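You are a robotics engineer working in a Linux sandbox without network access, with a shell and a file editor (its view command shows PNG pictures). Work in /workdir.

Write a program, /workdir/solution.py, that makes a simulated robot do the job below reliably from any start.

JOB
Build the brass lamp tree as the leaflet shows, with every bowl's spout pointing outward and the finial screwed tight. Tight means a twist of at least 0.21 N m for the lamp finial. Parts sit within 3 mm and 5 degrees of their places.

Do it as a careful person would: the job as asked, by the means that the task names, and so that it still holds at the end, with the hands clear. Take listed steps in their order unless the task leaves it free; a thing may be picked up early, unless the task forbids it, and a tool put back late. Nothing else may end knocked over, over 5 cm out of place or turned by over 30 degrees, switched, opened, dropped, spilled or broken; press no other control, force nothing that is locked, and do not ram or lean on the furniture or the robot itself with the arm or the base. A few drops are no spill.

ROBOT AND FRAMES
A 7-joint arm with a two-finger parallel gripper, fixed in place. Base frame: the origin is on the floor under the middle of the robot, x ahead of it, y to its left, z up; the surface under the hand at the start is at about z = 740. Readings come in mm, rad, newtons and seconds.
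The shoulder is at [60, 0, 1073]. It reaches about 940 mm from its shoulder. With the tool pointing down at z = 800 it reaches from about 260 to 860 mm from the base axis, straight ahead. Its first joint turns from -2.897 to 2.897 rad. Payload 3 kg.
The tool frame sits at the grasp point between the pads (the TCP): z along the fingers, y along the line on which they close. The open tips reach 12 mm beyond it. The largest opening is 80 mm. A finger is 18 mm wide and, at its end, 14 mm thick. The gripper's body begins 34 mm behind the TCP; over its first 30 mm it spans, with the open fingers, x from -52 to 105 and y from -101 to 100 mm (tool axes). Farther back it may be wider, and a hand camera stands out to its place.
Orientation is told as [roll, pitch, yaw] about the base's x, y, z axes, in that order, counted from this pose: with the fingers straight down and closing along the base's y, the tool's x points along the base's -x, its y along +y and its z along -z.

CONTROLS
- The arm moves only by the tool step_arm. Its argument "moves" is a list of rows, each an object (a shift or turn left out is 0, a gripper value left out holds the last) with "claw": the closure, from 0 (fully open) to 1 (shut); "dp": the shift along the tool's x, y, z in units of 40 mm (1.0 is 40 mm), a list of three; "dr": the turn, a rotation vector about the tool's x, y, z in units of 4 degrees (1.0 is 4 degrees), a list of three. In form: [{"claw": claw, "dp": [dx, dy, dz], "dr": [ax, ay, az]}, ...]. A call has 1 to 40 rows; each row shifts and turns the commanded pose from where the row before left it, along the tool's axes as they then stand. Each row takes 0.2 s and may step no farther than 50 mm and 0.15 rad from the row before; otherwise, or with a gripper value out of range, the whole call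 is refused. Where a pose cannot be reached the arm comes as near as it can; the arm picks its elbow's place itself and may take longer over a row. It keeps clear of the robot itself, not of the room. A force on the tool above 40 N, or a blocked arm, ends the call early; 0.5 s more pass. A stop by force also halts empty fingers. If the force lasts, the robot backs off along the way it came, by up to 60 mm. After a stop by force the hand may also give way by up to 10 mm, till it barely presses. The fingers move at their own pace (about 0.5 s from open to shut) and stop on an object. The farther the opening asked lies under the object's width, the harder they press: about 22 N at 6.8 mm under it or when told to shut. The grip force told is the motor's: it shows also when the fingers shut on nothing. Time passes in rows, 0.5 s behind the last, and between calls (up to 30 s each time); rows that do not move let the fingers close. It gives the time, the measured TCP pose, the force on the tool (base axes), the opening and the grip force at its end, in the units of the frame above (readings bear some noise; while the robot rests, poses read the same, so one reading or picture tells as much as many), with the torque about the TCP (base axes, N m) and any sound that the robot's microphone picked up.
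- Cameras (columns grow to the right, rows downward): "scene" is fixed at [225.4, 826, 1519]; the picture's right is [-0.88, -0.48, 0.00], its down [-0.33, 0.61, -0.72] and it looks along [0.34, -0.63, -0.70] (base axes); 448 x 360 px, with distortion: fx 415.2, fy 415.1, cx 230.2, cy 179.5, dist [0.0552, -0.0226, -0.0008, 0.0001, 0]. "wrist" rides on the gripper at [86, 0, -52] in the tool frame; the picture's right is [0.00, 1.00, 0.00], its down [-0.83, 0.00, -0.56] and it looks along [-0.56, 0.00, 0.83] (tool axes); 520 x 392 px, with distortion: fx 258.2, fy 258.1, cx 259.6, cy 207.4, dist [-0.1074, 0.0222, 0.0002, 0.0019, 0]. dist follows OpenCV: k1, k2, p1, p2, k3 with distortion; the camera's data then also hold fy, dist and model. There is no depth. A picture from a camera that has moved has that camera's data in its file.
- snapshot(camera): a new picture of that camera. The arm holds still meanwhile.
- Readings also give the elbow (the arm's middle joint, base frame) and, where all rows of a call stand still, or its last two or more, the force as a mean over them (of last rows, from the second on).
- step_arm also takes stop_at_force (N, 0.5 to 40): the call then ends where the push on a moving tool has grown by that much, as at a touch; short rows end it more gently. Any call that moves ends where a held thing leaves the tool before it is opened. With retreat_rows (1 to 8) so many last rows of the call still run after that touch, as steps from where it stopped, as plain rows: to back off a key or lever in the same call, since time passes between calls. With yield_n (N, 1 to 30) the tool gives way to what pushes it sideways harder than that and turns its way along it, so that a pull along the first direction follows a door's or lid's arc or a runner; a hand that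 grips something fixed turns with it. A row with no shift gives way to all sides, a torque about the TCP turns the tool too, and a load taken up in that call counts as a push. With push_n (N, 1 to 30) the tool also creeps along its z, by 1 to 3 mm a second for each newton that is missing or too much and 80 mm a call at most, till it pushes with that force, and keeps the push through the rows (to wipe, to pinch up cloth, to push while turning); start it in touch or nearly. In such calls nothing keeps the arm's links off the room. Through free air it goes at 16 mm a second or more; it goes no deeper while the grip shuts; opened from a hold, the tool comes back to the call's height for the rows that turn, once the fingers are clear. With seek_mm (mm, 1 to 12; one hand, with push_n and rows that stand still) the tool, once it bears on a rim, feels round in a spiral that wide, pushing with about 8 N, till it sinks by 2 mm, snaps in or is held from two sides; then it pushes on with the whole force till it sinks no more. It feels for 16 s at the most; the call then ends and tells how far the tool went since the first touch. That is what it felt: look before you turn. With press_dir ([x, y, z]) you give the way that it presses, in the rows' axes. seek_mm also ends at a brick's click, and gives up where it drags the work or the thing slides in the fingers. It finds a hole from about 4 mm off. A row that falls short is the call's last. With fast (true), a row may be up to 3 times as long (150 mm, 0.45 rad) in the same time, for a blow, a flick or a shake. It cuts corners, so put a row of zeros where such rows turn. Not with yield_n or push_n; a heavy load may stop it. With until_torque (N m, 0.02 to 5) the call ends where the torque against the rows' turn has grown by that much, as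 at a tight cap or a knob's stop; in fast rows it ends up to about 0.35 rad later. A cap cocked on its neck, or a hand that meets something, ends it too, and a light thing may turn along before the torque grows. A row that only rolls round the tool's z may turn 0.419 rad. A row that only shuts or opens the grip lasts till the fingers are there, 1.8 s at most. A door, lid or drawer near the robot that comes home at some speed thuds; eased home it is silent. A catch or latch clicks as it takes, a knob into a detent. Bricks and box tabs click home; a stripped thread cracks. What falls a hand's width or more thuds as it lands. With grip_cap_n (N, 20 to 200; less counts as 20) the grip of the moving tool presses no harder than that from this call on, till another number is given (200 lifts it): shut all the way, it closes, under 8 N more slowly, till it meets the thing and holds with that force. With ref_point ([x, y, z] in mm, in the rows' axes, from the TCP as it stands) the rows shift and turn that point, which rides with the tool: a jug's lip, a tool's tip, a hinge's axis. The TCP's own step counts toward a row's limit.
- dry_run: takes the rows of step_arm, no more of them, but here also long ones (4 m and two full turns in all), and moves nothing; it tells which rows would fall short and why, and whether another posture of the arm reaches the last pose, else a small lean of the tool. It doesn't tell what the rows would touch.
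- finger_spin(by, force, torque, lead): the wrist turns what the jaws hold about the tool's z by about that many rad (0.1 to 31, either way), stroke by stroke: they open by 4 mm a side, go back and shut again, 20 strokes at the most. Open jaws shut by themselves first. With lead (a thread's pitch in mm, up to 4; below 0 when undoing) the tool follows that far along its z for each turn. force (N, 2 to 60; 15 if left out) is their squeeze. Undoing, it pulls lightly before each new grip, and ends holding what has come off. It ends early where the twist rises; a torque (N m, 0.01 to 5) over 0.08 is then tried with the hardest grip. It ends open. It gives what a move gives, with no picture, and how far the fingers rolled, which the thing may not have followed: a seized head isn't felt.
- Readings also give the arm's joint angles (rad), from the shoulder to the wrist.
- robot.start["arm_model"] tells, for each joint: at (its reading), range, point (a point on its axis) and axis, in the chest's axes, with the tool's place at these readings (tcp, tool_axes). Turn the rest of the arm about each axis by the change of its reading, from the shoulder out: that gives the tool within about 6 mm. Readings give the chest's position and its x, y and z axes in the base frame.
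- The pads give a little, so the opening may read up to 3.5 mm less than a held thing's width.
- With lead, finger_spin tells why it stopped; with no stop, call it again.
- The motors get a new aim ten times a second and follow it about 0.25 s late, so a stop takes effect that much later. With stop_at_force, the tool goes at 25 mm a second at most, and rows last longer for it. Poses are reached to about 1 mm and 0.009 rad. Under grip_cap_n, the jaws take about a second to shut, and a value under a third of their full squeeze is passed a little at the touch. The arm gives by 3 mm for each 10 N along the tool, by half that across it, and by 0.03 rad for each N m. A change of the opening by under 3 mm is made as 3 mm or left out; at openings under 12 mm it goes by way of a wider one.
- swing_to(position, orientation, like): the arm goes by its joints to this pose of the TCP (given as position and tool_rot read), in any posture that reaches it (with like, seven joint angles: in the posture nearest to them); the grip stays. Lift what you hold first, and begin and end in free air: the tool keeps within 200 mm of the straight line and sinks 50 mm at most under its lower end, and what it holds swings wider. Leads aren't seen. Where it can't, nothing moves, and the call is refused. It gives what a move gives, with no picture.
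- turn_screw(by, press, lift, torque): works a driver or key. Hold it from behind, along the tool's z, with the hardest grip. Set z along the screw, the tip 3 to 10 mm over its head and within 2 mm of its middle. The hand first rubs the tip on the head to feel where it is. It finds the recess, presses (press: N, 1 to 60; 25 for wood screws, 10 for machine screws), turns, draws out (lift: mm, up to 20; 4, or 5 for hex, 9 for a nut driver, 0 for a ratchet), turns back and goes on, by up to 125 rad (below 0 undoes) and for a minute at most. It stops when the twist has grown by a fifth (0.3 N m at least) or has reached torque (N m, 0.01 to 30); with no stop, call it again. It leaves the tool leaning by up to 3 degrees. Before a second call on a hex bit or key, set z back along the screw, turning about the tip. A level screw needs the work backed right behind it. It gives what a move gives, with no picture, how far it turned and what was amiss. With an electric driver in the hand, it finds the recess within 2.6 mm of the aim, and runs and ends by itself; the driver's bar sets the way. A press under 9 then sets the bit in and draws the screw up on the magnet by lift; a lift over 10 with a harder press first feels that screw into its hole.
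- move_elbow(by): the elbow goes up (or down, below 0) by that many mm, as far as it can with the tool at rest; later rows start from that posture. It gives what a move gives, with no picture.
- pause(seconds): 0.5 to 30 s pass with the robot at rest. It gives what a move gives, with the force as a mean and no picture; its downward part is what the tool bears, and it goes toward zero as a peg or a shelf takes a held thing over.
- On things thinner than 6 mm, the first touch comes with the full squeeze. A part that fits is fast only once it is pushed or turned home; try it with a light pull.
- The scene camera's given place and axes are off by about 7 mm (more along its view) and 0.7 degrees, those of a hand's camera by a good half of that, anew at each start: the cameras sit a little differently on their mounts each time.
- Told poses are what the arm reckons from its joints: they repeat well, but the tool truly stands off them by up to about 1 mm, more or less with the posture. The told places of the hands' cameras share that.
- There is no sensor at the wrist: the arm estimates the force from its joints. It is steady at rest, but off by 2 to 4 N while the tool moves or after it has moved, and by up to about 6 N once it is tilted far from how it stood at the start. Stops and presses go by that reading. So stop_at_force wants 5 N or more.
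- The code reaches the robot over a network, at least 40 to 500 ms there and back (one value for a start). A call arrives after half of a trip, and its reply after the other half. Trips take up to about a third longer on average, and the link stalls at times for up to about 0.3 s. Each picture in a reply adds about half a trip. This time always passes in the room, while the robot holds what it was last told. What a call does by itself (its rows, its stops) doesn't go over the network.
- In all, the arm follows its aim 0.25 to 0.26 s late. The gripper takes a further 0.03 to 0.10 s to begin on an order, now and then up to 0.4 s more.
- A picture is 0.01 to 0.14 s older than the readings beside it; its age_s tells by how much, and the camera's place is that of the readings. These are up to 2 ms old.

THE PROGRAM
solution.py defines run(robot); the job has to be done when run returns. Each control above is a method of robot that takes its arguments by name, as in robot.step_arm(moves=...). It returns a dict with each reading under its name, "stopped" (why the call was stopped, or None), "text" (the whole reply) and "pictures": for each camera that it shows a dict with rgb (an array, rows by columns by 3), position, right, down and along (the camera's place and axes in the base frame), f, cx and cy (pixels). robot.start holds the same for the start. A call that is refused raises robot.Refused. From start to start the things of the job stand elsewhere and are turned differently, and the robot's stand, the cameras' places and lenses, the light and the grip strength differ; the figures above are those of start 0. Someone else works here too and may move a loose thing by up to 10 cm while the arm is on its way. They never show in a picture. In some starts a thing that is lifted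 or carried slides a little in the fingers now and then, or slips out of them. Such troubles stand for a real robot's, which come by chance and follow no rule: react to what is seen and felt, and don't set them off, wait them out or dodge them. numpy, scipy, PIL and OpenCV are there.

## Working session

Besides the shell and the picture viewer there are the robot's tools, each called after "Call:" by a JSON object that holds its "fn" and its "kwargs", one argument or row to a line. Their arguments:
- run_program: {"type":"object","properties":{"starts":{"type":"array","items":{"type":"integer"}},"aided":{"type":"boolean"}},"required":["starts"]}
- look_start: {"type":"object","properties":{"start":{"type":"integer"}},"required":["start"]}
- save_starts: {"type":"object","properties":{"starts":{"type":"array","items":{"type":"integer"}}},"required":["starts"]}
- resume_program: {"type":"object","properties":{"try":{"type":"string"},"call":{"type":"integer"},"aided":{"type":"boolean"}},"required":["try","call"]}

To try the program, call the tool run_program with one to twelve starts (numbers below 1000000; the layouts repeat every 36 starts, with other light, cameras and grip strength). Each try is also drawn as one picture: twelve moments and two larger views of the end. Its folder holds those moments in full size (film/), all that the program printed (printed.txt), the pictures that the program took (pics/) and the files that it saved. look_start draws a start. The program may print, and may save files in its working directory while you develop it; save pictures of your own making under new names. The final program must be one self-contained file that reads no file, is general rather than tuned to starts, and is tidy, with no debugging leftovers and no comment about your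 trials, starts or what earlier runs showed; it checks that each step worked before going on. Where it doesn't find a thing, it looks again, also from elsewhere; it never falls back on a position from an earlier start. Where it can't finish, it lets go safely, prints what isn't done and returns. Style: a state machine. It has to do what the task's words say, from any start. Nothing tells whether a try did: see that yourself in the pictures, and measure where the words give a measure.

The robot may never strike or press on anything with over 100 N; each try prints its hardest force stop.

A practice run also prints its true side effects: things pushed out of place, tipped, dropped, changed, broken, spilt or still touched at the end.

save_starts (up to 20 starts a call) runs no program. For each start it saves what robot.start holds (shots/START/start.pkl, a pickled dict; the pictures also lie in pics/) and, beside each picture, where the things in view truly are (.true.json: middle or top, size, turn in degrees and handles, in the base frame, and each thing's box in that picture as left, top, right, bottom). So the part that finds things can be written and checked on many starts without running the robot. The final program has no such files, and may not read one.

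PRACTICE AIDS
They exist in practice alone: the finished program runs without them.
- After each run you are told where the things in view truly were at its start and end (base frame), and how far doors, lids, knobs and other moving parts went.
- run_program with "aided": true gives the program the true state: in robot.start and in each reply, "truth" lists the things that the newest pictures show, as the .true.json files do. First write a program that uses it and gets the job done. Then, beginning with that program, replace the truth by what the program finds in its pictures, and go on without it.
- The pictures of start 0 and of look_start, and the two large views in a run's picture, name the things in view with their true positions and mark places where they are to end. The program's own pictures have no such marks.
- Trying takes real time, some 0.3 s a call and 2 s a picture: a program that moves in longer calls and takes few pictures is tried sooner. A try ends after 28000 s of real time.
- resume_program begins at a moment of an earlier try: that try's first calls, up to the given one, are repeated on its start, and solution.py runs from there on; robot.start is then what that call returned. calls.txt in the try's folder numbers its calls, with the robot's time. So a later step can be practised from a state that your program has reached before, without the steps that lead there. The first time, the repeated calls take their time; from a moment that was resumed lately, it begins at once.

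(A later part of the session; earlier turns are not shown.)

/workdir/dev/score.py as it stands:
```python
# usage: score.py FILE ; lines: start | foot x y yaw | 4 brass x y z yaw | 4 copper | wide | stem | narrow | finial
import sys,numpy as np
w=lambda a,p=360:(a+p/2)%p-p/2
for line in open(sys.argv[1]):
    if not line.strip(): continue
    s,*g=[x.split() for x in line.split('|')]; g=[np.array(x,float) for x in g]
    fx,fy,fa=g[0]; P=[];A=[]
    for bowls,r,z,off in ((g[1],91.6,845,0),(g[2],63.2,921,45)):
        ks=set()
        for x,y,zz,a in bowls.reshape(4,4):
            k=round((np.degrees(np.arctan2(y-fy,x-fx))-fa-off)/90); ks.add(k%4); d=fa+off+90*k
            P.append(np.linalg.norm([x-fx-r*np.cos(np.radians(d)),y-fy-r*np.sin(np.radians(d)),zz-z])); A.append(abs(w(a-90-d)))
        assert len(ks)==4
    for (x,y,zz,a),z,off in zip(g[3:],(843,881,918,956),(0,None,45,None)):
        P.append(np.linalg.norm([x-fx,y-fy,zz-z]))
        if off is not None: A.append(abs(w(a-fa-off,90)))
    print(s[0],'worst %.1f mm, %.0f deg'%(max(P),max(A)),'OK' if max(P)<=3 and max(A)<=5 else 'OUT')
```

Call:
{"fn": "run_program", "kwargs": {
  "starts": [255,258,259,260,262,263,266,269,273,274,286,287],
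  "aided": false
}}

```text
start 255: the program ran to its end; ended at 1441 s after 589 calls; force stops 0; side effects: none; picture: runs/033_start255/film.png
truly, at the start (base frame, mm): lamp tree foot middle [562.0, -8.0, 842.0], turned 20.0 degrees; brass lamp bowl middle [374.0, 254.0, 753.0], turned 65.0 degrees; brass lamp bowl middle [519.0, 279.0, 759.0], turned 85.0 degrees; brass lamp bowl middle [450.0, 407.0, 749.0], turned -170.0 degrees; brass lamp bowl middle [511.0, 205.0, 759.0], turned -69.0 degrees; copper lamp bowl middle [384.0, -136.0, 753.0], turned -170.0 degrees; copper lamp bowl middle [512.0, -394.0, 759.0], turned -69.0 degrees; copper lamp bowl middle [388.0, -278.0, 753.0], turned -64.0 degrees; copper lamp bowl middle [323.0, -314.0, 753.0], turned -20.0 degrees; wide lamp cross middle [655.0, 295.0, 769.0], turned -45.0 degrees; lamp stem middle [703.0, -128.0, 765.0], turned 62.0 degrees; narrow lamp cross middle [664.0, -433.0, 766.0], turned 71.0 degrees; lamp finial middle [738.0, 40.0, 754.0], turned -153.0 degrees; brass bowl board middle [605.0, 315.0, 748.0], turned -90.0 degrees; lamp tree leaflet middle [886.0, 71.0, 873.0], turned -89.0 degrees
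truly, at the end (base frame, mm): lamp tree foot middle [562.0, -8.0, 842.0], turned 19.0 degrees; brass lamp bowl middle [592.0, -95.0, 845.0], turned 19.0 degrees; brass lamp bowl middle [475.0, -38.0, 845.0], turned -71.0 degrees; brass lamp bowl middle [649.0, 22.0, 845.0], turned 110.0 degrees; brass lamp bowl middle [532.0, 79.0, 845.0], turned -160.0 degrees; copper lamp bowl middle [589.0, 49.0, 921.0], turned 155.0 degrees; copper lamp bowl middle [619.0, -36.0, 921.0], turned 65.0 degrees; copper lamp bowl middle [534.0, -65.0, 921.0], turned -26.0 degrees; copper lamp bowl middle [505.0, 19.0, 921.0], turned -116.0 degrees; wide lamp cross middle [562.0, -8.0, 843.0], turned -161.0 degrees; lamp stem middle [561.0, -8.0, 881.0], turned 173.0 degrees; narrow lamp cross middle [562.0, -8.0, 918.0], turned 154.0 degrees; lamp finial middle [562.0, -8.0, 956.0], turned -62.0 degrees
The lamp tree is built, and its finial is tight.
clock 1441 {'survey': 1, 'examine': 17, 'pick': 15, 'adjust': 0, 'recover': 0}

start 258: the program ran to its end; ended at 1556 s after 637 calls; force stops 0; side effects: none; picture: runs/033_start258/film.png
truly, at the start (base frame, mm): lamp tree foot middle [630.0, 135.0, 842.0], turned 138.0 degrees; brass lamp bowl middle [360.0, 374.0, 753.0], turned 158.0 degrees; brass lamp bowl middle [393.0, 256.0, 753.0], turned 39.0 degrees; brass lamp bowl middle [367.0, 459.0, 753.0], turned 178.0 degrees; brass lamp bowl middle [511.0, 306.0, 759.0], turned -69.0 degrees; copper lamp bowl middle [492.0, 12.0, 753.0], turned 64.0 degrees; copper lamp bowl middle [432.0, -122.0, 753.0], turned 86.0 degrees; copper lamp bowl middle [346.0, -62.0, 753.0], turned 37.0 degrees; copper lamp bowl middle [537.0, -225.0, 759.0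], turned 85.0 degrees; wide lamp cross middle [655.0, 395.0, 769.0], turned -45.0 degrees; lamp stem middle [641.0, -81.0, 781.0], turned 129.0 degrees; narrow lamp cross middle [722.0, -335.0, 767.0], turned -119.0 degrees; lamp finial middle [711.0, -29.0, 752.0], turned 138.0 degrees; brass bowl board middle [605.0, 415.0, 748.0], turned -90.0 degrees; lamp tree leaflet middle [893.0, 66.0, 873.0], turned -88.0 degrees
truly, at the end (base frame, mm): lamp tree foot middle [630.0, 135.0, 842.0], turned 138.0 degrees; brass lamp bowl middle [693.0, 202.0, 845.0], turned 137.0 degrees; brass lamp bowl middle [567.0, 68.0, 845.0], turned -44.0 degrees; brass lamp bowl middle [698.0, 72.0, 845.0], turned 47.0 degrees; brass lamp bowl middle [563.0, 197.0, 845.0], turned -133.0 degrees; copper lamp bowl middle [633.0, 72.0, 921.0], turned 4.0 degrees; copper lamp bowl middle [627.0, 198.0, 921.0], turned -177.0 degrees; copper lamp bowl middle [693.0, 138.0, 921.0], turned 93.0 degrees; copper lamp bowl middle [567.0, 132.0, 921.0], turned -87.0 degrees; wide lamp cross middle [630.0, 135.0, 843.0], turned -133.0 degrees; lamp stem middle [630.0, 135.0, 881.0], turned -141.0 degrees; narrow lamp cross middle [630.0, 135.0, 918.0], turned 3.0 degrees; lamp finial middle [630.0, 135.0, 956.0], turned 70.0 degrees
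The lamp tree is built, and its finial is tight.
clock 1556 {'survey': 1, 'examine': 17, 'pick': 15, 'adjust': 1, 'recover': 0}

start 259: the program ran to its end; ended at 1505 s after 581 calls; force stops 0; side effects: none; picture: runs/033_start259/film.png
truly, at the start (base frame, mm): lamp tree foot middle [641.0, 50.0, 842.0], turned -51.0 degrees; brass lamp bowl middle [417.0, 369.0, 753.0], turned -127.0 degrees; brass lamp bowl middle [477.0, 163.0, 749.0], turned 7.0 degrees; brass lamp bowl middle [523.0, 437.0, 759.0], turned -80.0 degrees; brass lamp bowl middle [386.0, 217.0, 753.0], turned 173.0 degrees; copper lamp bowl middle [512.0, -177.0, 759.0], turned -82.0 degrees; copper lamp bowl middle [452.0, -429.0, 749.0], turned -85.0 degrees; copper lamp bowl middle [445.0, -188.0, 753.0], turned 88.0 degrees; copper lamp bowl middle [408.0, -316.0, 753.0], turned -86.0 degrees; wide lamp cross middle [686.0, 388.0, 769.0], turned -88.0 degrees; lamp stem middle [637.0, -102.0, 765.0], turned 43.0 degrees; narrow lamp cross middle [717.0, -404.0, 768.0], turned -136.0 degrees; lamp finial middle [610.0, -186.0, 771.0], turned -126.0 degrees; brass bowl board middle [620.0, 332.0, 748.0], turned -89.0 degrees
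truly, at the end (base frame, mm): lamp tree foot middle [641.0, 50.0, 842.0], turned -52.0 degrees; brass lamp bowl middle [584.0, 122.0, 845.0], turned -141.0 degrees; brass lamp bowl middle [713.0, 106.0, 845.0], turned 128.0 degrees; brass lamp bowl middle [697.0, -23.0, 845.0], turned 38.0 degrees; brass lamp bowl middle [568.0, -7.0, 845.0], turned -52.0 degrees; copper lamp bowl middle [633.0, -13.0, 921.0], turned -7.0 degrees; copper lamp bowl middle [577.0, 57.0, 921.0], turned -96.0 degrees; copper lamp bowl middle [703.0, 42.0, 921.0], turned 82.0 degrees; copper lamp bowl middle [647.0, 113.0, 921.0], turned 175.0 degrees; wide lamp cross middle [641.0, 49.0, 843.0], turned 128.0 degrees; lamp stem middle [640.0, 49.0, 881.0], turned -4.0 degrees; narrow lamp cross middle [640.0, 50.0, 918.0], turned -7.0 degrees; lamp finial middle [641.0, 50.0, 956.0], turned -86.0 degrees
The lamp tree is built, and its finial is tight.
clock 1505 {'survey': 1, 'examine': 13, 'pick': 15, 'adjust': 3, 'recover': 0}

start 260: the program ran to its end; ended at 1540 s after 665 calls; force stops 0; side effects: none; picture: runs/033_start260/film.png
truly, at the start (base frame, mm): lamp tree foot middle [542.0, 153.0, 842.0], turned -108.0 degrees; brass lamp bowl middle [424.0, 296.0, 753.0], turned 178.0 degrees; brass lamp bowl middle [384.0, 369.0, 753.0], turned 150.0 degrees; brass lamp bowl middle [359.0, 560.0, 753.0], turned -154.0 degrees; brass lamp bowl middle [511.0, 306.0, 759.0], turned -69.0 degrees; copper lamp bowl middle [340.0, -89.0, 753.0], turned 6.0 degrees; copper lamp bowl middle [457.0, -41.0, 748.0], turned -125.0 degrees; copper lamp bowl middle [353.0, -329.0, 753.0], turned 109.0 degrees; copper lamp bowl middle [378.0, -223.0, 753.0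], turned 86.0 degrees; wide lamp cross middle [632.0, 486.0, 769.0], turned 139.0 degrees; lamp stem middle [728.0, 61.0, 765.0], turned -176.0 degrees; narrow lamp cross middle [613.0, -301.0, 768.0], turned 59.0 degrees; lamp finial middle [738.0, -2.0, 754.0], turned -3.0 degrees; copper bowl board middle [628.0, -198.0, 748.0], turned -90.0 degrees
truly, at the end (base frame, mm): lamp tree foot middle [542.0, 153.0, 842.0], turned -109.0 degrees; brass lamp bowl middle [573.0, 239.0, 845.0], turned 160.0 degrees; brass lamp bowl middle [629.0, 122.0, 845.0], turned 72.0 degrees; brass lamp bowl middle [456.0, 183.0, 845.0], turned -110.0 degrees; brass lamp bowl middle [511.0, 66.0, 845.0], turned -20.0 degrees; copper lamp bowl middle [485.0, 125.0, 921.0], turned -64.0 degrees; copper lamp bowl middle [515.0, 210.0, 921.0], turned -154.0 degrees; copper lamp bowl middle [600.0, 180.0, 921.0], turned 117.0 degrees; copper lamp bowl middle [570.0, 96.0, 921.0], turned 27.0 degrees; wide lamp cross middle [542.0, 153.0, 843.0], turned -109.0 degrees; lamp stem middle [542.0, 152.0, 881.0], turned -10.0 degrees; narrow lamp cross middle [543.0, 153.0, 918.0], turned -154.0 degrees; lamp finial middle [542.0, 153.0, 956.0], turned -38.0 degrees
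The lamp tree is built, and its finial is tight.
clock 1539 {'survey': 2, 'examine': 17, 'pick': 15, 'adjust': 2, 'recover': 0}

start 262: the program ran to its end; ended at 1910 s after 788 calls; force stops 0; side effects: none; picture: runs/033_start262/film.png
truly, at the start (base frame, mm): lamp tree foot middle [612.0, -6.0, 842.0], turned -180.0 degrees; brass lamp bowl middle [483.0, 495.0, 749.0], turned 163.0 degrees; brass lamp bowl middle [465.0, 110.0, 753.0], turned 107.0 degrees; brass lamp bowl middle [402.0, 361.0, 753.0], turned -134.0 degrees; brass lamp bowl middle [418.0, 249.0, 753.0], turned 65.0 degrees; copper lamp bowl middle [512.0, -177.0, 759.0], turned -82.0 degrees; copper lamp bowl middle [450.0, -188.0, 748.0], turned -125.0 degrees; copper lamp bowl middle [450.0, -299.0, 748.0], turned -178.0 degrees; copper lamp bowl middle [385.0, -133.0, 753.0], turned 37.0 degrees; wide lamp cross middle [657.0, 333.0, 769.0], turned -1.0 degrees; lamp stem middle [688.0, -152.0, 781.0], turned 163.0 degrees; narrow lamp cross middle [587.0, -308.0, 768.0], turned -89.0 degrees; lamp finial middle [748.0, -85.0, 754.0], turned -84.0 degrees; brass bowl board middle [605.0, 315.0, 748.0], turned -90.0 degrees
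truly, at the end (base frame, mm): lamp tree foot middle [612.0, -6.0, 842.0], turned 180.0 degrees; brass lamp bowl middle [704.0, -7.0, 845.0], turned 88.0 degrees; brass lamp bowl middle [613.0, 86.0, 845.0], turned 179.0 degrees; brass lamp bowl middle [520.0, -4.0, 845.0], turned -92.0 degrees; brass lamp bowl middle [611.0, -98.0, 845.0], turned -2.0 degrees; copper lamp bowl middle [567.0, -50.0, 921.0], turned -44.0 degrees; copper lamp bowl middle [657.0, -51.0, 921.0], turned 44.0 degrees; copper lamp bowl middle [657.0, 39.0, 921.0], turned 136.0 degrees; copper lamp bowl middle [568.0, 39.0, 921.0], turned -135.0 degrees; wide lamp cross middle [612.0, -6.0, 843.0], turned -91.0 degrees; lamp stem middle [612.0, -6.0, 881.0], turned -152.0 degrees; narrow lamp cross middle [612.0, -6.0, 918.0], turned -45.0 degrees; lamp finial middle [612.0, -6.0, 956.0], turned -31.0 degrees; brass bowl board middle [605.0, 315.0, 748.0], turned -90.0 degrees
The lamp tree is built, and its finial is tight.
clock 1910 {'survey': 2, 'examine': 21, 'pick': 18, 'adjust': 1, 'recover': 1}

start 263: the program ran to its end; ended at 1282 s after 554 calls; force stops 0; side effects: none; picture: runs/033_start263/film.png
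truly, at the start (base frame, mm): lamp tree foot middle [687.0, 160.0, 842.0], turned 82.0 degrees; brass lamp bowl middle [488.0, 312.0, 753.0], turned -110.0 degrees; brass lamp bowl middle [619.0, 379.0, 759.0], turned 85.0 degrees; brass lamp bowl middle [436.0, 488.0, 753.0], turned 86.0 degrees; brass lamp bowl middle [611.0, 306.0, 759.0], turned -69.0 degrees; copper lamp bowl middle [635.0, -23.0, 753.0], turned 177.0 degrees; copper lamp bowl middle [561.0, -345.0, 753.0], turned 16.0 degrees; copper lamp bowl middle [473.0, -48.0, 753.0], turned -66.0 degrees; copper lamp bowl middle [398.0, -196.0, 753.0], turned -35.0 degrees; wide lamp cross middle [781.0, 463.0, 769.0], turned -94.0 degrees; lamp stem middle [782.0, -10.0, 765.0], turned -137.0 degrees; narrow lamp cross middle [750.0, -340.0, 765.0], turned -147.0 degrees; lamp finial middle [821.0, -97.0, 768.0], turned -133.0 degrees; copper bowl board middle [705.0, -185.0, 748.0], turned -90.0 degrees
truly, at the end (base frame, mm): lamp tree foot middle [687.0, 160.0, 842.0], turned 81.0 degrees; brass lamp bowl middle [596.0, 175.0, 845.0], turned -99.0 degrees; brass lamp bowl middle [701.0, 251.0, 845.0], turned 173.0 degrees; brass lamp bowl middle [778.0, 145.0, 845.0], turned 81.0 degrees; brass lamp bowl middle [672.0, 69.0, 845.0], turned -11.0 degrees; copper lamp bowl middle [649.0, 211.0, 921.0], turned -143.0 degrees; copper lamp bowl middle [738.0, 198.0, 921.0], turned 125.0 degrees; copper lamp bowl middle [725.0, 109.0, 921.0], turned 37.0 degrees; copper lamp bowl middle [637.0, 122.0, 921.0], turned -53.0 degrees; wide lamp cross middle [687.0, 160.0, 843.0], turned 81.0 degrees; lamp stem middle [688.0, 160.0, 881.0], turned -41.0 degrees; narrow lamp cross middle [687.0, 160.0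, 918.0], turned -143.0 degrees; lamp finial middle [687.0, 160.0, 956.0], turned -88.0 degrees
The lamp tree is built, and its finial is tight.
clock 1282 {'survey': 1, 'examine': 15, 'pick': 13, 'adjust': 0, 'recover': 0}

start 266: the program ran to its end; ended at 1712 s after 789 calls; force stops 0; side effects: none; picture: runs/033_start266/film.png
truly, at the start (base frame, mm): lamp tree foot middle [619.0, 83.0, 842.0], turned 27.0 degrees; brass lamp bowl middle [449.0, 371.0, 749.0], turned -150.0 degrees; brass lamp bowl middle [363.0, 459.0, 753.0], turned -19.0 degrees; brass lamp bowl middle [511.0, 473.0, 759.0], turned -82.0 degrees; brass lamp bowl middle [378.0, 222.0, 753.0], turned -11.0 degrees; copper lamp bowl middle [515.0, -77.0, 753.0], turned -82.0 degrees; copper lamp bowl middle [527.0, -405.0, 749.0], turned -19.0 degrees; copper lamp bowl middle [460.0, -236.0, 749.0], turned -167.0 degrees; copper lamp bowl middle [340.0, -133.0, 753.0], turned 170.0 degrees; wide lamp cross middle [706.0, 422.0, 769.0], turned -32.0 degrees; lamp stem middle [639.0, -81.0, 765.0], turned -28.0 degrees; narrow lamp cross middle [745.0, -288.0, 768.0], turned 64.0 degrees; lamp finial middle [631.0, -137.0, 770.0], turned -47.0 degrees; copper bowl board middle [612.0, -237.0, 748.0], turned -90.0 degrees
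truly, at the end (base frame, mm): lamp tree foot middle [619.0, 83.0, 842.0], turned 27.0 degrees; brass lamp bowl middle [577.0, 165.0, 845.0], turned -153.0 degrees; brass lamp bowl middle [537.0, 42.0, 845.0], turned -63.0 degrees; brass lamp bowl middle [701.0, 125.0, 845.0], turned 117.0 degrees; brass lamp bowl middle [661.0, 1.0, 845.0], turned 28.0 degrees; copper lamp bowl middle [600.0, 23.0, 921.0], turned -18.0 degrees; copper lamp bowl middle [680.0, 64.0, 921.0], turned 72.0 degrees; copper lamp bowl middle [639.0, 143.0, 921.0], turned 161.0 degrees; copper lamp bowl middle [559.0, 102.0, 921.0], turned -107.0 degrees; wide lamp cross middle [619.0, 83.0, 843.0], turned 27.0 degrees; lamp stem middle [619.0, 83.0, 881.0], turned 89.0 degrees; narrow lamp cross middle [619.0, 83.0, 918.0], turned 162.0 degrees; lamp finial middle [619.0, 83.0, 956.0], turned 13.0 degrees
The lamp tree is built, and its finial is tight.
clock 1712 {'survey': 5, 'examine': 25, 'pick': 17, 'adjust': 0, 'recover': 2}

start 269: the program ran to its end; ended at 2109 s after 876 calls; force stops 0; side effects: none; picture: runs/033_start269/film.png
truly, at the start (base frame, mm): lamp tree foot middle [658.0, 4.0, 842.0], turned -90.0 degrees; brass lamp bowl middle [517.0, 320.0, 750.0], turned -28.0 degrees; brass lamp bowl middle [579.0, 149.0, 750.0], turned -19.0 degrees; brass lamp bowl middle [553.0, 466.0, 751.0], turned 109.0 degrees; brass lamp bowl middle [411.0, 171.0, 753.0], turned 119.0 degrees; copper lamp bowl middle [502.0, -138.0, 753.0], turned 55.0 degrees; copper lamp bowl middle [504.0, -329.0, 753.0], turned 102.0 degrees; copper lamp bowl middle [562.0, -248.0, 759.0], turned -104.0 degrees; copper lamp bowl middle [444.0, -257.0, 753.0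], turned -176.0 degrees; wide lamp cross middle [743.0, 407.0, 769.0], turned -98.0 degrees; lamp stem middle [661.0, -114.0, 765.0], turned -46.0 degrees; narrow lamp cross middle [699.0, -261.0, 768.0], turned 173.0 degrees; lamp finial middle [772.0, -42.0, 754.0], turned 116.0 degrees; brass bowl board middle [668.0, 314.0, 748.0], turned -90.0 degrees
truly, at the end (base frame, mm): lamp tree foot middle [658.0, 4.0, 842.0], turned -91.0 degrees; brass lamp bowl middle [566.0, 5.0, 845.0], turned -90.0 degrees; brass lamp bowl middle [659.0, 96.0, 845.0], turned 180.0 degrees; brass lamp bowl middle [750.0, 3.0, 845.0], turned 88.0 degrees; brass lamp bowl middle [657.0, -88.0, 845.0], turned -1.0 degrees; copper lamp bowl middle [704.0, 48.0, 921.0], turned 134.0 degrees; copper lamp bowl middle [702.0, -42.0, 921.0], turned 44.0 degrees; copper lamp bowl middle [614.0, 50.0, 921.0], turned -135.0 degrees; copper lamp bowl middle [612.0, -39.0, 921.0], turned -46.0 degrees; wide lamp cross middle [658.0, 4.0, 843.0], turned 89.0 degrees; lamp stem middle [657.0, 4.0, 881.0], turned -75.0 degrees; narrow lamp cross middle [658.0, 4.0, 918.0], turned -46.0 degrees; lamp finial middle [658.0, 4.0, 956.0], turned -177.0 degrees
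The lamp tree is built, and its finial is tight.
clock 2108 {'survey': 4, 'examine': 21, 'pick': 19, 'adjust': 4, 'recover': 3}

start 273: the program ran to its end; ended at 1428 s after 584 calls; force stops 0; side effects: none; picture: runs/033_start273/film.png
truly, at the start (base frame, mm): lamp tree foot middle [660.0, 32.0, 842.0], turned 158.0 degrees; brass lamp bowl middle [451.0, 392.0, 753.0], turned 122.0 degrees; brass lamp bowl middle [569.0, 279.0, 759.0], turned 85.0 degrees; brass lamp bowl middle [437.0, 266.0, 753.0], turned -50.0 degrees; brass lamp bowl middle [505.0, 170.0, 749.0], turned -11.0 degrees; copper lamp bowl middle [465.0, -195.0, 753.0], turned -88.0 degrees; copper lamp bowl middle [354.0, -177.0, 753.0], turned 171.0 degrees; copper lamp bowl middle [562.0, -248.0, 759.0], turned -104.0 degrees; copper lamp bowl middle [390.0, -291.0, 753.0], turned -133.0 degrees; wide lamp cross middle [722.0, 381.0, 769.0], turned -1.0 degrees; lamp stem middle [653.0, -81.0, 756.0], turned 1.0 degrees; narrow lamp cross middle [707.0, -286.0, 768.0], turned -85.0 degrees; lamp finial middle [798.0, -168.0, 770.0], turned -34.0 degrees; copper bowl board middle [655.0, -285.0, 748.0], turned -90.0 degrees
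truly, at the end (base frame, mm): lamp tree foot middle [660.0, 32.0, 842.0], turned 158.0 degrees; brass lamp bowl middle [575.0, 66.0, 845.0], turned -112.0 degrees; brass lamp bowl middle [626.0, -54.0, 845.0], turned -22.0 degrees; brass lamp bowl middle [694.0, 117.0, 845.0], turned 158.0 degrees; brass lamp bowl middle [746.0, -3.0, 845.0], turned 68.0 degrees; copper lamp bowl middle [685.0, -26.0, 921.0], turned 24.0 degrees; copper lamp bowl middle [718.0, 57.0, 921.0], turned 114.0 degrees; copper lamp bowl middle [602.0, 6.0, 921.0], turned -65.0 degrees; copper lamp bowl middle [635.0, 90.0, 921.0], turned -157.0 degrees; wide lamp cross middle [660.0, 32.0, 843.0], turned 158.0 degrees; lamp stem middle [660.0, 32.0, 881.0], turned -123.0 degrees; narrow lamp cross middle [660.0, 32.0, 918.0], turned -157.0 degrees; lamp finial middle [660.0, 32.0, 956.0], turned -44.0 degrees
The lamp tree is built, and its finial is tight.
clock 1428 {'survey': 1, 'examine': 13, 'pick': 15, 'adjust': 0, 'recover': 0}

start 274: the program ran to its end; ended at 1716 s after 727 calls; force stops 0; side effects: none; picture: runs/033_start274/film.png
truly, at the start (base frame, mm): lamp tree foot middle [652.0, 121.0, 842.0], turned -108.0 degrees; brass lamp bowl middle [436.0, 283.0, 753.0], turned -19.0 degrees; brass lamp bowl middle [398.0, 383.0, 753.0], turned -136.0 degrees; brass lamp bowl middle [453.0, 496.0, 753.0], turned -167.0 degrees; brass lamp bowl middle [626.0, 289.0, 759.0], turned -66.0 degrees; copper lamp bowl middle [512.0, -184.0, 753.0], turned 165.0 degrees; copper lamp bowl middle [544.0, -105.0, 750.0], turned -152.0 degrees; copper lamp bowl middle [605.0, -360.0, 748.0], turned 8.0 degrees; copper lamp bowl middle [481.0, -287.0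, 753.0], turned -161.0 degrees; wide lamp cross middle [723.0, 555.0, 767.0], turned -115.0 degrees; lamp stem middle [664.0, -91.0, 781.0], turned -77.0 degrees; narrow lamp cross middle [740.0, -343.0, 763.0], turned -104.0 degrees; lamp finial middle [797.0, -9.0, 752.0], turned 88.0 degrees
truly, at the end (base frame, mm): lamp tree foot middle [652.0, 120.0, 842.0], turned -109.0 degrees; brass lamp bowl middle [681.0, 208.0, 845.0], turned 161.0 degrees; brass lamp bowl middle [565.0, 150.0, 845.0], turned -108.0 degrees; brass lamp bowl middle [739.0, 91.0, 845.0], turned 73.0 degrees; brass lamp bowl middle [623.0, 33.0, 845.0], turned -19.0 degrees; copper lamp bowl middle [595.0, 93.0, 921.0], turned -65.0 degrees; copper lamp bowl middle [680.0, 63.0, 921.0], turned 25.0 degrees; copper lamp bowl middle [709.0, 148.0, 921.0], turned 118.0 degrees; copper lamp bowl middle [624.0, 177.0, 921.0], turned -153.0 degrees; wide lamp cross middle [652.0, 121.0, 843.0], turned -18.0 degrees; lamp stem middle [652.0, 120.0, 881.0], turned -22.0 degrees; narrow lamp cross middle [652.0, 120.0, 918.0], turned 26.0 degrees; lamp finial middle [652.0, 120.0, 956.0], turned -105.0 degrees
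The lamp tree is built, and its finial is tight.
clock 1715 {'survey': 3, 'examine': 19, 'pick': 14, 'adjust': 1, 'recover': 2}

start 286: the program ran to its end; ended at 1456 s after 624 calls; force stops 0; side effects: none; picture: runs/033_start286/film.png
truly, at the start (base frame, mm): lamp tree foot middle [535.0, 193.0, 842.0], turned 72.0 degrees; brass lamp bowl middle [363.0, 314.0, 753.0], turned 84.0 degrees; brass lamp bowl middle [376.0, 499.0, 753.0], turned -90.0 degrees; brass lamp bowl middle [511.0, 572.0, 759.0], turned -82.0 degrees; brass lamp bowl middle [511.0, 355.0, 759.0], turned -69.0 degrees; copper lamp bowl middle [514.0, 22.0, 753.0], turned -108.0 degrees; copper lamp bowl middle [415.0, -222.0, 753.0], turned 169.0 degrees; copper lamp bowl middle [408.0, 20.0, 753.0], turned 101.0 degrees; copper lamp bowl middle [373.0, -59.0, 753.0], turned 132.0 degrees; wide lamp cross middle [655.0, 445.0, 769.0], turned -45.0 degrees; lamp stem middle [579.0, 71.0, 756.0], turned 175.0 degrees; narrow lamp cross middle [645.0, -247.0, 768.0], turned -86.0 degrees; lamp finial middle [740.0, 91.0, 754.0], turned -91.0 degrees; copper bowl board middle [605.0, -135.0, 748.0], turned -90.0 degrees
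truly, at the end (base frame, mm): lamp tree foot middle [535.0, 193.0, 842.0], turned 71.0 degrees; brass lamp bowl middle [505.0, 106.0, 845.0], turned -19.0 degrees; brass lamp bowl middle [622.0, 164.0, 845.0], turned 72.0 degrees; brass lamp bowl middle [448.0, 222.0, 845.0], turned -108.0 degrees; brass lamp bowl middle [564.0, 280.0, 845.0], turned 162.0 degrees; copper lamp bowl middle [479.0, 164.0, 921.0], turned -62.0 degrees; copper lamp bowl middle [564.0, 135.0, 921.0], turned 28.0 degrees; copper lamp bowl middle [591.0, 221.0, 921.0], turned 117.0 degrees; copper lamp bowl middle [506.0, 249.0, 921.0], turned -153.0 degrees; wide lamp cross middle [535.0, 193.0, 843.0], turned 71.0 degrees; lamp stem middle [536.0, 193.0, 881.0], turned -74.0 degrees; narrow lamp cross middle [535.0, 192.0, 918.0], turned 27.0 degrees; lamp finial middle [535.0, 193.0, 956.0], turned 120.0 degrees; copper bowl board middle [605.0, -135.0, 748.0], turned -90.0 degrees
The lamp tree is built, and its finial is tight.
clock 1455 {'survey': 1, 'examine': 15, 'pick': 16, 'adjust': 2, 'recover': 0}

start 287: the program ran to its end; ended at 1348 s after 543 calls; force stops 0; side effects: none; picture: runs/033_start287/film.png
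truly, at the start (base frame, mm): lamp tree foot middle [588.0, 26.0, 842.0], turned -78.0 degrees; brass lamp bowl middle [340.0, 223.0, 753.0], turned -49.0 degrees; brass lamp bowl middle [444.0, 431.0, 753.0], turned 177.0 degrees; brass lamp bowl middle [511.0, 423.0, 759.0], turned -82.0 degrees; brass lamp bowl middle [511.0, 206.0, 759.0], turned -69.0 degrees; copper lamp bowl middle [334.0, -209.0, 753.0], turned -109.0 degrees; copper lamp bowl middle [525.0, -436.0, 753.0], turned 88.0 degrees; copper lamp bowl middle [418.0, -149.0, 753.0], turned 2.0 degrees; copper lamp bowl middle [332.0, -391.0, 753.0], turned -90.0 degrees; wide lamp cross middle [655.0, 295.0, 769.0], turned -45.0 degrees; lamp stem middle [728.0, -47.0, 765.0], turned 160.0 degrees; narrow lamp cross middle [729.0, -329.0, 768.0], turned -56.0 degrees; lamp finial middle [685.0, -153.0, 770.0], turned 72.0 degrees; brass bowl board middle [605.0, 315.0, 748.0], turned -90.0 degrees
truly, at the end (base frame, mm): lamp tree foot middle [587.0, 25.0, 842.0], turned -81.0 degrees; brass lamp bowl middle [678.0, 38.0, 845.0], turned 98.0 degrees; brass lamp bowl middle [496.0, 12.0, 845.0], turned -81.0 degrees; brass lamp bowl middle [574.0, 116.0, 845.0], turned -171.0 degrees; brass lamp bowl middle [600.0, -66.0, 845.0], turned 7.0 degrees; copper lamp bowl middle [549.0, -26.0, 921.0], turned -37.0 degrees; copper lamp bowl middle [625.0, 75.0, 921.0], turned 144.0 degrees; copper lamp bowl middle [536.0, 62.0, 921.0], turned -125.0 degrees; copper lamp bowl middle [638.0, -13.0, 921.0], turned 53.0 degrees; wide lamp cross middle [587.0, 25.0, 843.0], turned -172.0 degrees; lamp stem middle [587.0, 25.0, 881.0], turned 137.0 degrees; narrow lamp cross middle [587.0, 25.0, 918.0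], turned -37.0 degrees; lamp finial middle [587.0, 25.0, 956.0], turned -50.0 degrees
The lamp tree is built, and its finial is tight.
clock 1347 {'survey': 1, 'examine': 15, 'pick': 14, 'adjust': 0, 'recover': 0}
```

```bash
cd /workdir; cat > dev/e033.txt <<'E'
255|562 -8 19|592 -95 845 19 475 -38 845 -71 649 22 845 110 532 79 845 -160|589 49 921 155 619 -36 921 65 534 -65 921 -26 505 19 921 -116|562 -8 843 -161|561 -8 881 173|562 -8 918 154|562 -8 956 -62
258|630 135 138|693 202 845 137 567 68 845 -44 698 72 845 47 563 197 845 -133|633 72 921 4 627 198 921 -177 693 138 921 93 567 132 921 -87|630 135 843 -133|630 135 881 -141|630 135 918 3|630 135 956 70
259|641 50 -52|584 122 845 -141 713 106 845 128 697 -23 845 38 568 -7 845 -52|633 -13 921 -7 577 57 921 -96 703 42 921 82 647 113 921 175|641 49 843 128|640 49 881 -4|640 50 918 -7|641 50 956 -86
260|542 153 -109|573 239 845 160 629 122 845 72 456 183 845 -110 511 66 845 -20|485 125 921 -64 515 210 921 -154 600 180 921 117 570 96 921 27|542 153 843 -109|542 152 881 -10|543 153 918 -154|542 153 956 -38
262|612 -6 180|704 -7 845 88 613 86 845 179 520 -4 845 -92 611 -98 845 -2|567 -50 921 -44 657 -51 921 44 657 39 921 136 568 39 921 -135|612 -6 843 -91|612 -6 881 -152|612 -6 918 -45|612 -6 956 -31
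263|687 160 81|596 175 845 -99 701 251 845 173 778 145 845 81 672 69 845 -11|649 211 921 -143 738 198 921 125 725 109 921 37 637 122 921 -53|687 160 843 81|688 160 881 -41|687 160 918 -143|687 160 956 -88
266|619 83 27|577 165 845 -153 537 42 845 -63 701 125 845 117 661 1 845 28|600 23 921 -18 680 64 921 72 639 143 921 161 559 102 921 -107|619 83 843 27|619 83 881 89|619 83 918 162|619 83 956 13
269|658 4 -91|566 5 845 -90 659 96 845 180 750 3 845 88 657 -88 845 -1|704 48 921 134 702 -42 921 44 614 50 921 -135 612 -39 921 -46|658 4 843 89|657 4 881 -75|658 4 918 -46|658 4 956 -177
273|660 32 158|575 66 845 -112 626 -54 845 -22 694 117 845 158 746 -3 845 68|685 -26 921 24 718 57 921 114 602 6 921 -65 635 90 921 -157|660 32 843 158|660 32 881 -123|660 32 918 -157|660 32 956 -44
274|652 120 -109|681 208 845 161 565 150 845 -108 739 91 845 73 623 33 845 -19|595 93 921 -65 680 63 921 25 709 148 921 118 624 177 921 -153|652 121 843 -18|652 120 881 -22|652 120 918 26|652 120 956 -105
286|535 193 71|505 106 845 -19 622 164 845 72 448 222 845 -108 564 280 845 162|479 164 921 -62 564 135 921 28 591 221 921 117 506 249 921 -153|535 193 843 71|536 193 881 -74|535 192 918 27|535 193 956 120
287|587 25 -81|678 38 845 98 496 12 845 -81 574 116 845 -171 600 -66 845 7|549 -26 921 -37 625 75 921 144 536 62 921 -125 638 -13 921 53|587 25 843 -172|587 25 881 137|587 25 918 -37|587 25 956 -50
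E
python dev/score.py dev/e033.txt; diff -r src /tmp/src_033 && echo same; grep -H '!!' runs/033_*/log.txt | sed 's/runs.033_//; s/.log.txt//' | cut -c1-130; for d in runs/033_*; do echo $(basename $d) $(grep SPIN $d/log.txt | grep twist | grep -o "'torque': [0-9.]*" | awk '{print $2}'); done
```

```text
255 worst 1.0 mm, 1 deg OK
258 worst 2.0 mm, 2 deg OK
259 worst 1.7 mm, 2 deg OK
260 worst 1.4 mm, 1 deg OK
262 worst 2.0 mm, 2 deg OK
263 worst 1.4 mm, 2 deg OK
266 worst 1.0 mm, 1 deg OK
269 worst 1.1 mm, 1 deg OK
273 worst 1.3 mm, 2 deg OK
274 worst 1.6 mm, 2 deg OK
286 worst 1.8 mm, 2 deg OK
287 worst 1.4 mm, 2 deg OK
same
start262:1147 c513 pick !! Trouble('the copper bowl has turned in the fingers')
start266: 911 c426 pick !! Trouble('the copper bowl has turned in the fingers')
start266:1211 c599 carry !! Trouble('the arm was stopped on its way')
start269: 649 c271 pick !! Trouble('the arm was stopped on its way')
start269: 780 c333 pick !! Trouble('the brass bowl has turned in the fingers')
start269:1601 c732 pick !! Trouble('the arm was stopped on its way')
start274: 895 c411 pick !! Trouble('the copper bowl has turned in the fingers')
start274:1065 c490 pick !! Trouble('the copper bowl has turned in the fingers')
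033_start255 0.26
033_start258 0.26
033_start259 0.26
033_start260 0.23
033_start262 0.23
033_start263 0.23
033_start266 0.26
033_start269 0.23
033_start273 0.26
033_start274 0.26
033_start286 0.26
033_start287 0.26
```

View /workdir/runs/033_start269/film.png

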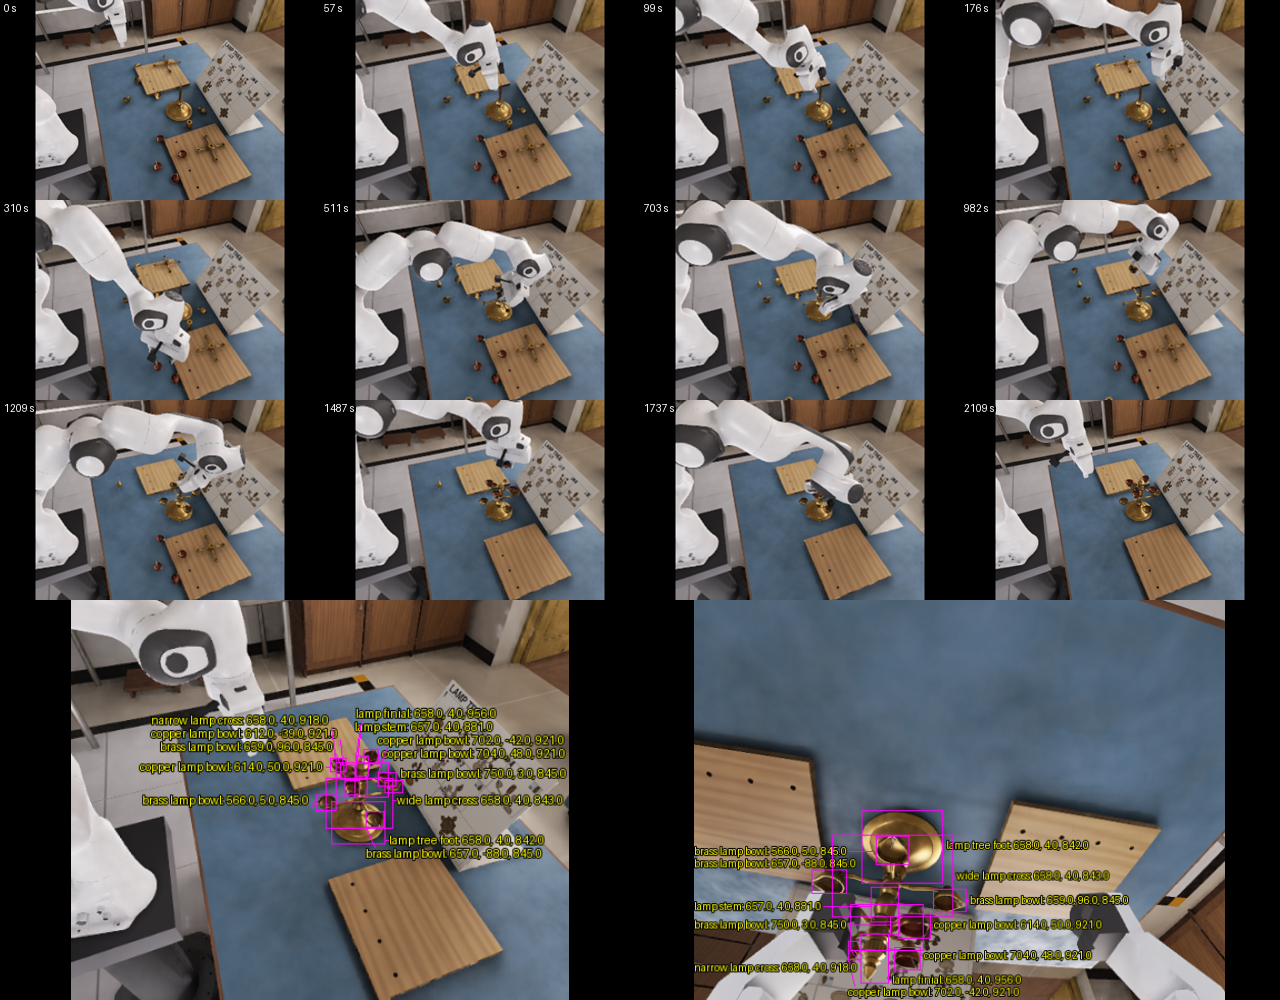

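```bash
cd /workdir; for s in 266 269; do grep -B4 -A0 "was stopped on its way" runs/033_start$s/log.txt | cut -c1-190; done; echo; for s in 262 266 269 274; do grep -B3 "turned in the fingers" runs/033_start$s/log.txt | cut -c1-150; done
```

```text
       feel v129 d[1.5 0.4 1. ] r[-0.2  0.4 -0. ] s0.57
1207 c584 pick v128-129 cpu2  w 28.1 F39
     STOP step_arm c600 stopped in row 6: the held thing left the tool [3.4, 0.9, 0.2]
      heard : thud
1211 c599 carry !! Trouble('the arm was stopped on its way')
 621 c270 check_lamp v67-67 cpu0 
 621 c271 choose v cpu6  brass bowl [526.5 326.4 741.3 y-100.6 t42.3@-159] cost 7.3 L11/9 w50 own 2.0 to table
       settle v68 brass bowl d[-0.3  0.3  0. ] r[0.5 0.2 0.3] s0.67
     STOP step_arm c284 stopped in row 3: the held thing left the tool [-0.4, 1.2, 7.8]
 649 c271 pick !! Trouble('the arm was stopped on its way')
--
1575 c726 inspect v158-159 cpu4 
1575 c732 choose v cpu1  finial [390.5 305.1 754.0 y79.4 t89.0@79] cost 1.5 L43/0 w29 own 0.6 to lamp
       settle v160 finial d[-0.   0.6 -0.1] r[ 0.1 -0.  -0. ] s0.66
     STOP step_arm c744 stopped in row 8: the held thing left the tool [-0.9, 1.7, 1.0]
1601 c732 pick !! Trouble('the arm was stopped on its way')

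1115 c513 choose v cpu6  copper bowl [451.8 -311.3 741.9 y77.7 t48.7@104] cost 9.2 L24/0 w38 own 2.1 to table
       settle v106 copper bowl d[ 0.4 -0.2  0. ] r[-0.2 -0.2 -0.3] s0.45
       feel v107 d[ 0.2  0.2 -0.1] r[-0.  -0.   0.4] s0.12
1147 c513 pick !! Trouble('the copper bowl has turned in the fingers')
 882 c426 choose v cpu4  copper bowl [461.5 -251.9 741.8 y73.9 t46.1@106] cost 11.5 L17/9 w32 own 4.5 to table
       settle v94 copper bowl d[0.9 0.4 0.3] r[-1.4 -0.6  0. ] s0.53
       feel v95 d[ 3.1  0.1 -3.7] r[-10.3 -22.6 -10.3] s0.43
 911 c426 pick !! Trouble('the copper bowl has turned in the fingers')
 744 c333 choose v cpu12  brass bowl [515.1 320.7 740.7 y-94.4 t42.4@-116] cost 9.8 L15/0 w40 own 4.3 to table
       settle v84 brass bowl d[-0.   0.1  0.1] r[ 0.5  0.6 -0.2] s0.71
       feel v85 d[-0.3  0.4  0.4] r[  4.    8.7 -10.2] s0.11
 780 c333 pick !! Trouble('the brass bowl has turned in the fingers')
 873 c411 choose v cpu0  copper bowl [554.7 -106.6 741.4 y106.1 t48.6@-173] cost 5.2 L-19/4 w40 own 3.1 to lamp
       settle v91 copper bowl d[0.2 0.1 0.3] r[-0.3 -0.6  0.1] s0.69
       feel v92 d[-0.4 -0.5 -0.6] r[-9.1 -1.8  9.1] s0.31
 895 c411 pick !! Trouble('the copper bowl has turned in the fingers')
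--
1028 c490 choose v cpu3  copper bowl [431.5 311.0 742.2 y171.7 t50.8@-108] cost 5.2 L21/3 w40 own 3.1 to lamp
       settle v110 copper bowl d[-0.5 -0.5 -0.1] r[-0.6  0.4  0.7] s0.70
       feel v111 d[-0.3 -0.6  0.5] r[0.6 0.  0. ] s0.20
1065 c490 pick !! Trouble('the copper bowl has turned in the fingers')
```

```bash
cd /workdir; cat src/*.py > solution.py; python -c "import solution; print('ok')"; wc -l solution.py; grep -n -i -E "truth|open\(|pickle|trial|debug|\bstarts?\b [0-9]|print\(" solution.py | cut -c1-140; tail -5 solution.py; cp solution.py /tmp/final_034.py
```

```text
ok
2357 solution.py
2326:        print('The lamp tree is built,', 'and its finial is tight.' if self.tight else 'but its finial is not tight.')
2350:        print('Not finished: gave up %s.' % reason)
2351:        print('Not mounted:', ', '.join('%d x %s' % item for item in missing if item[0]) or 'nothing')
2353:            print('The finial is not screwed tight.')
            print('The finial is not screwed tight.')


def run(robot):
    Builder(robot).run()
```

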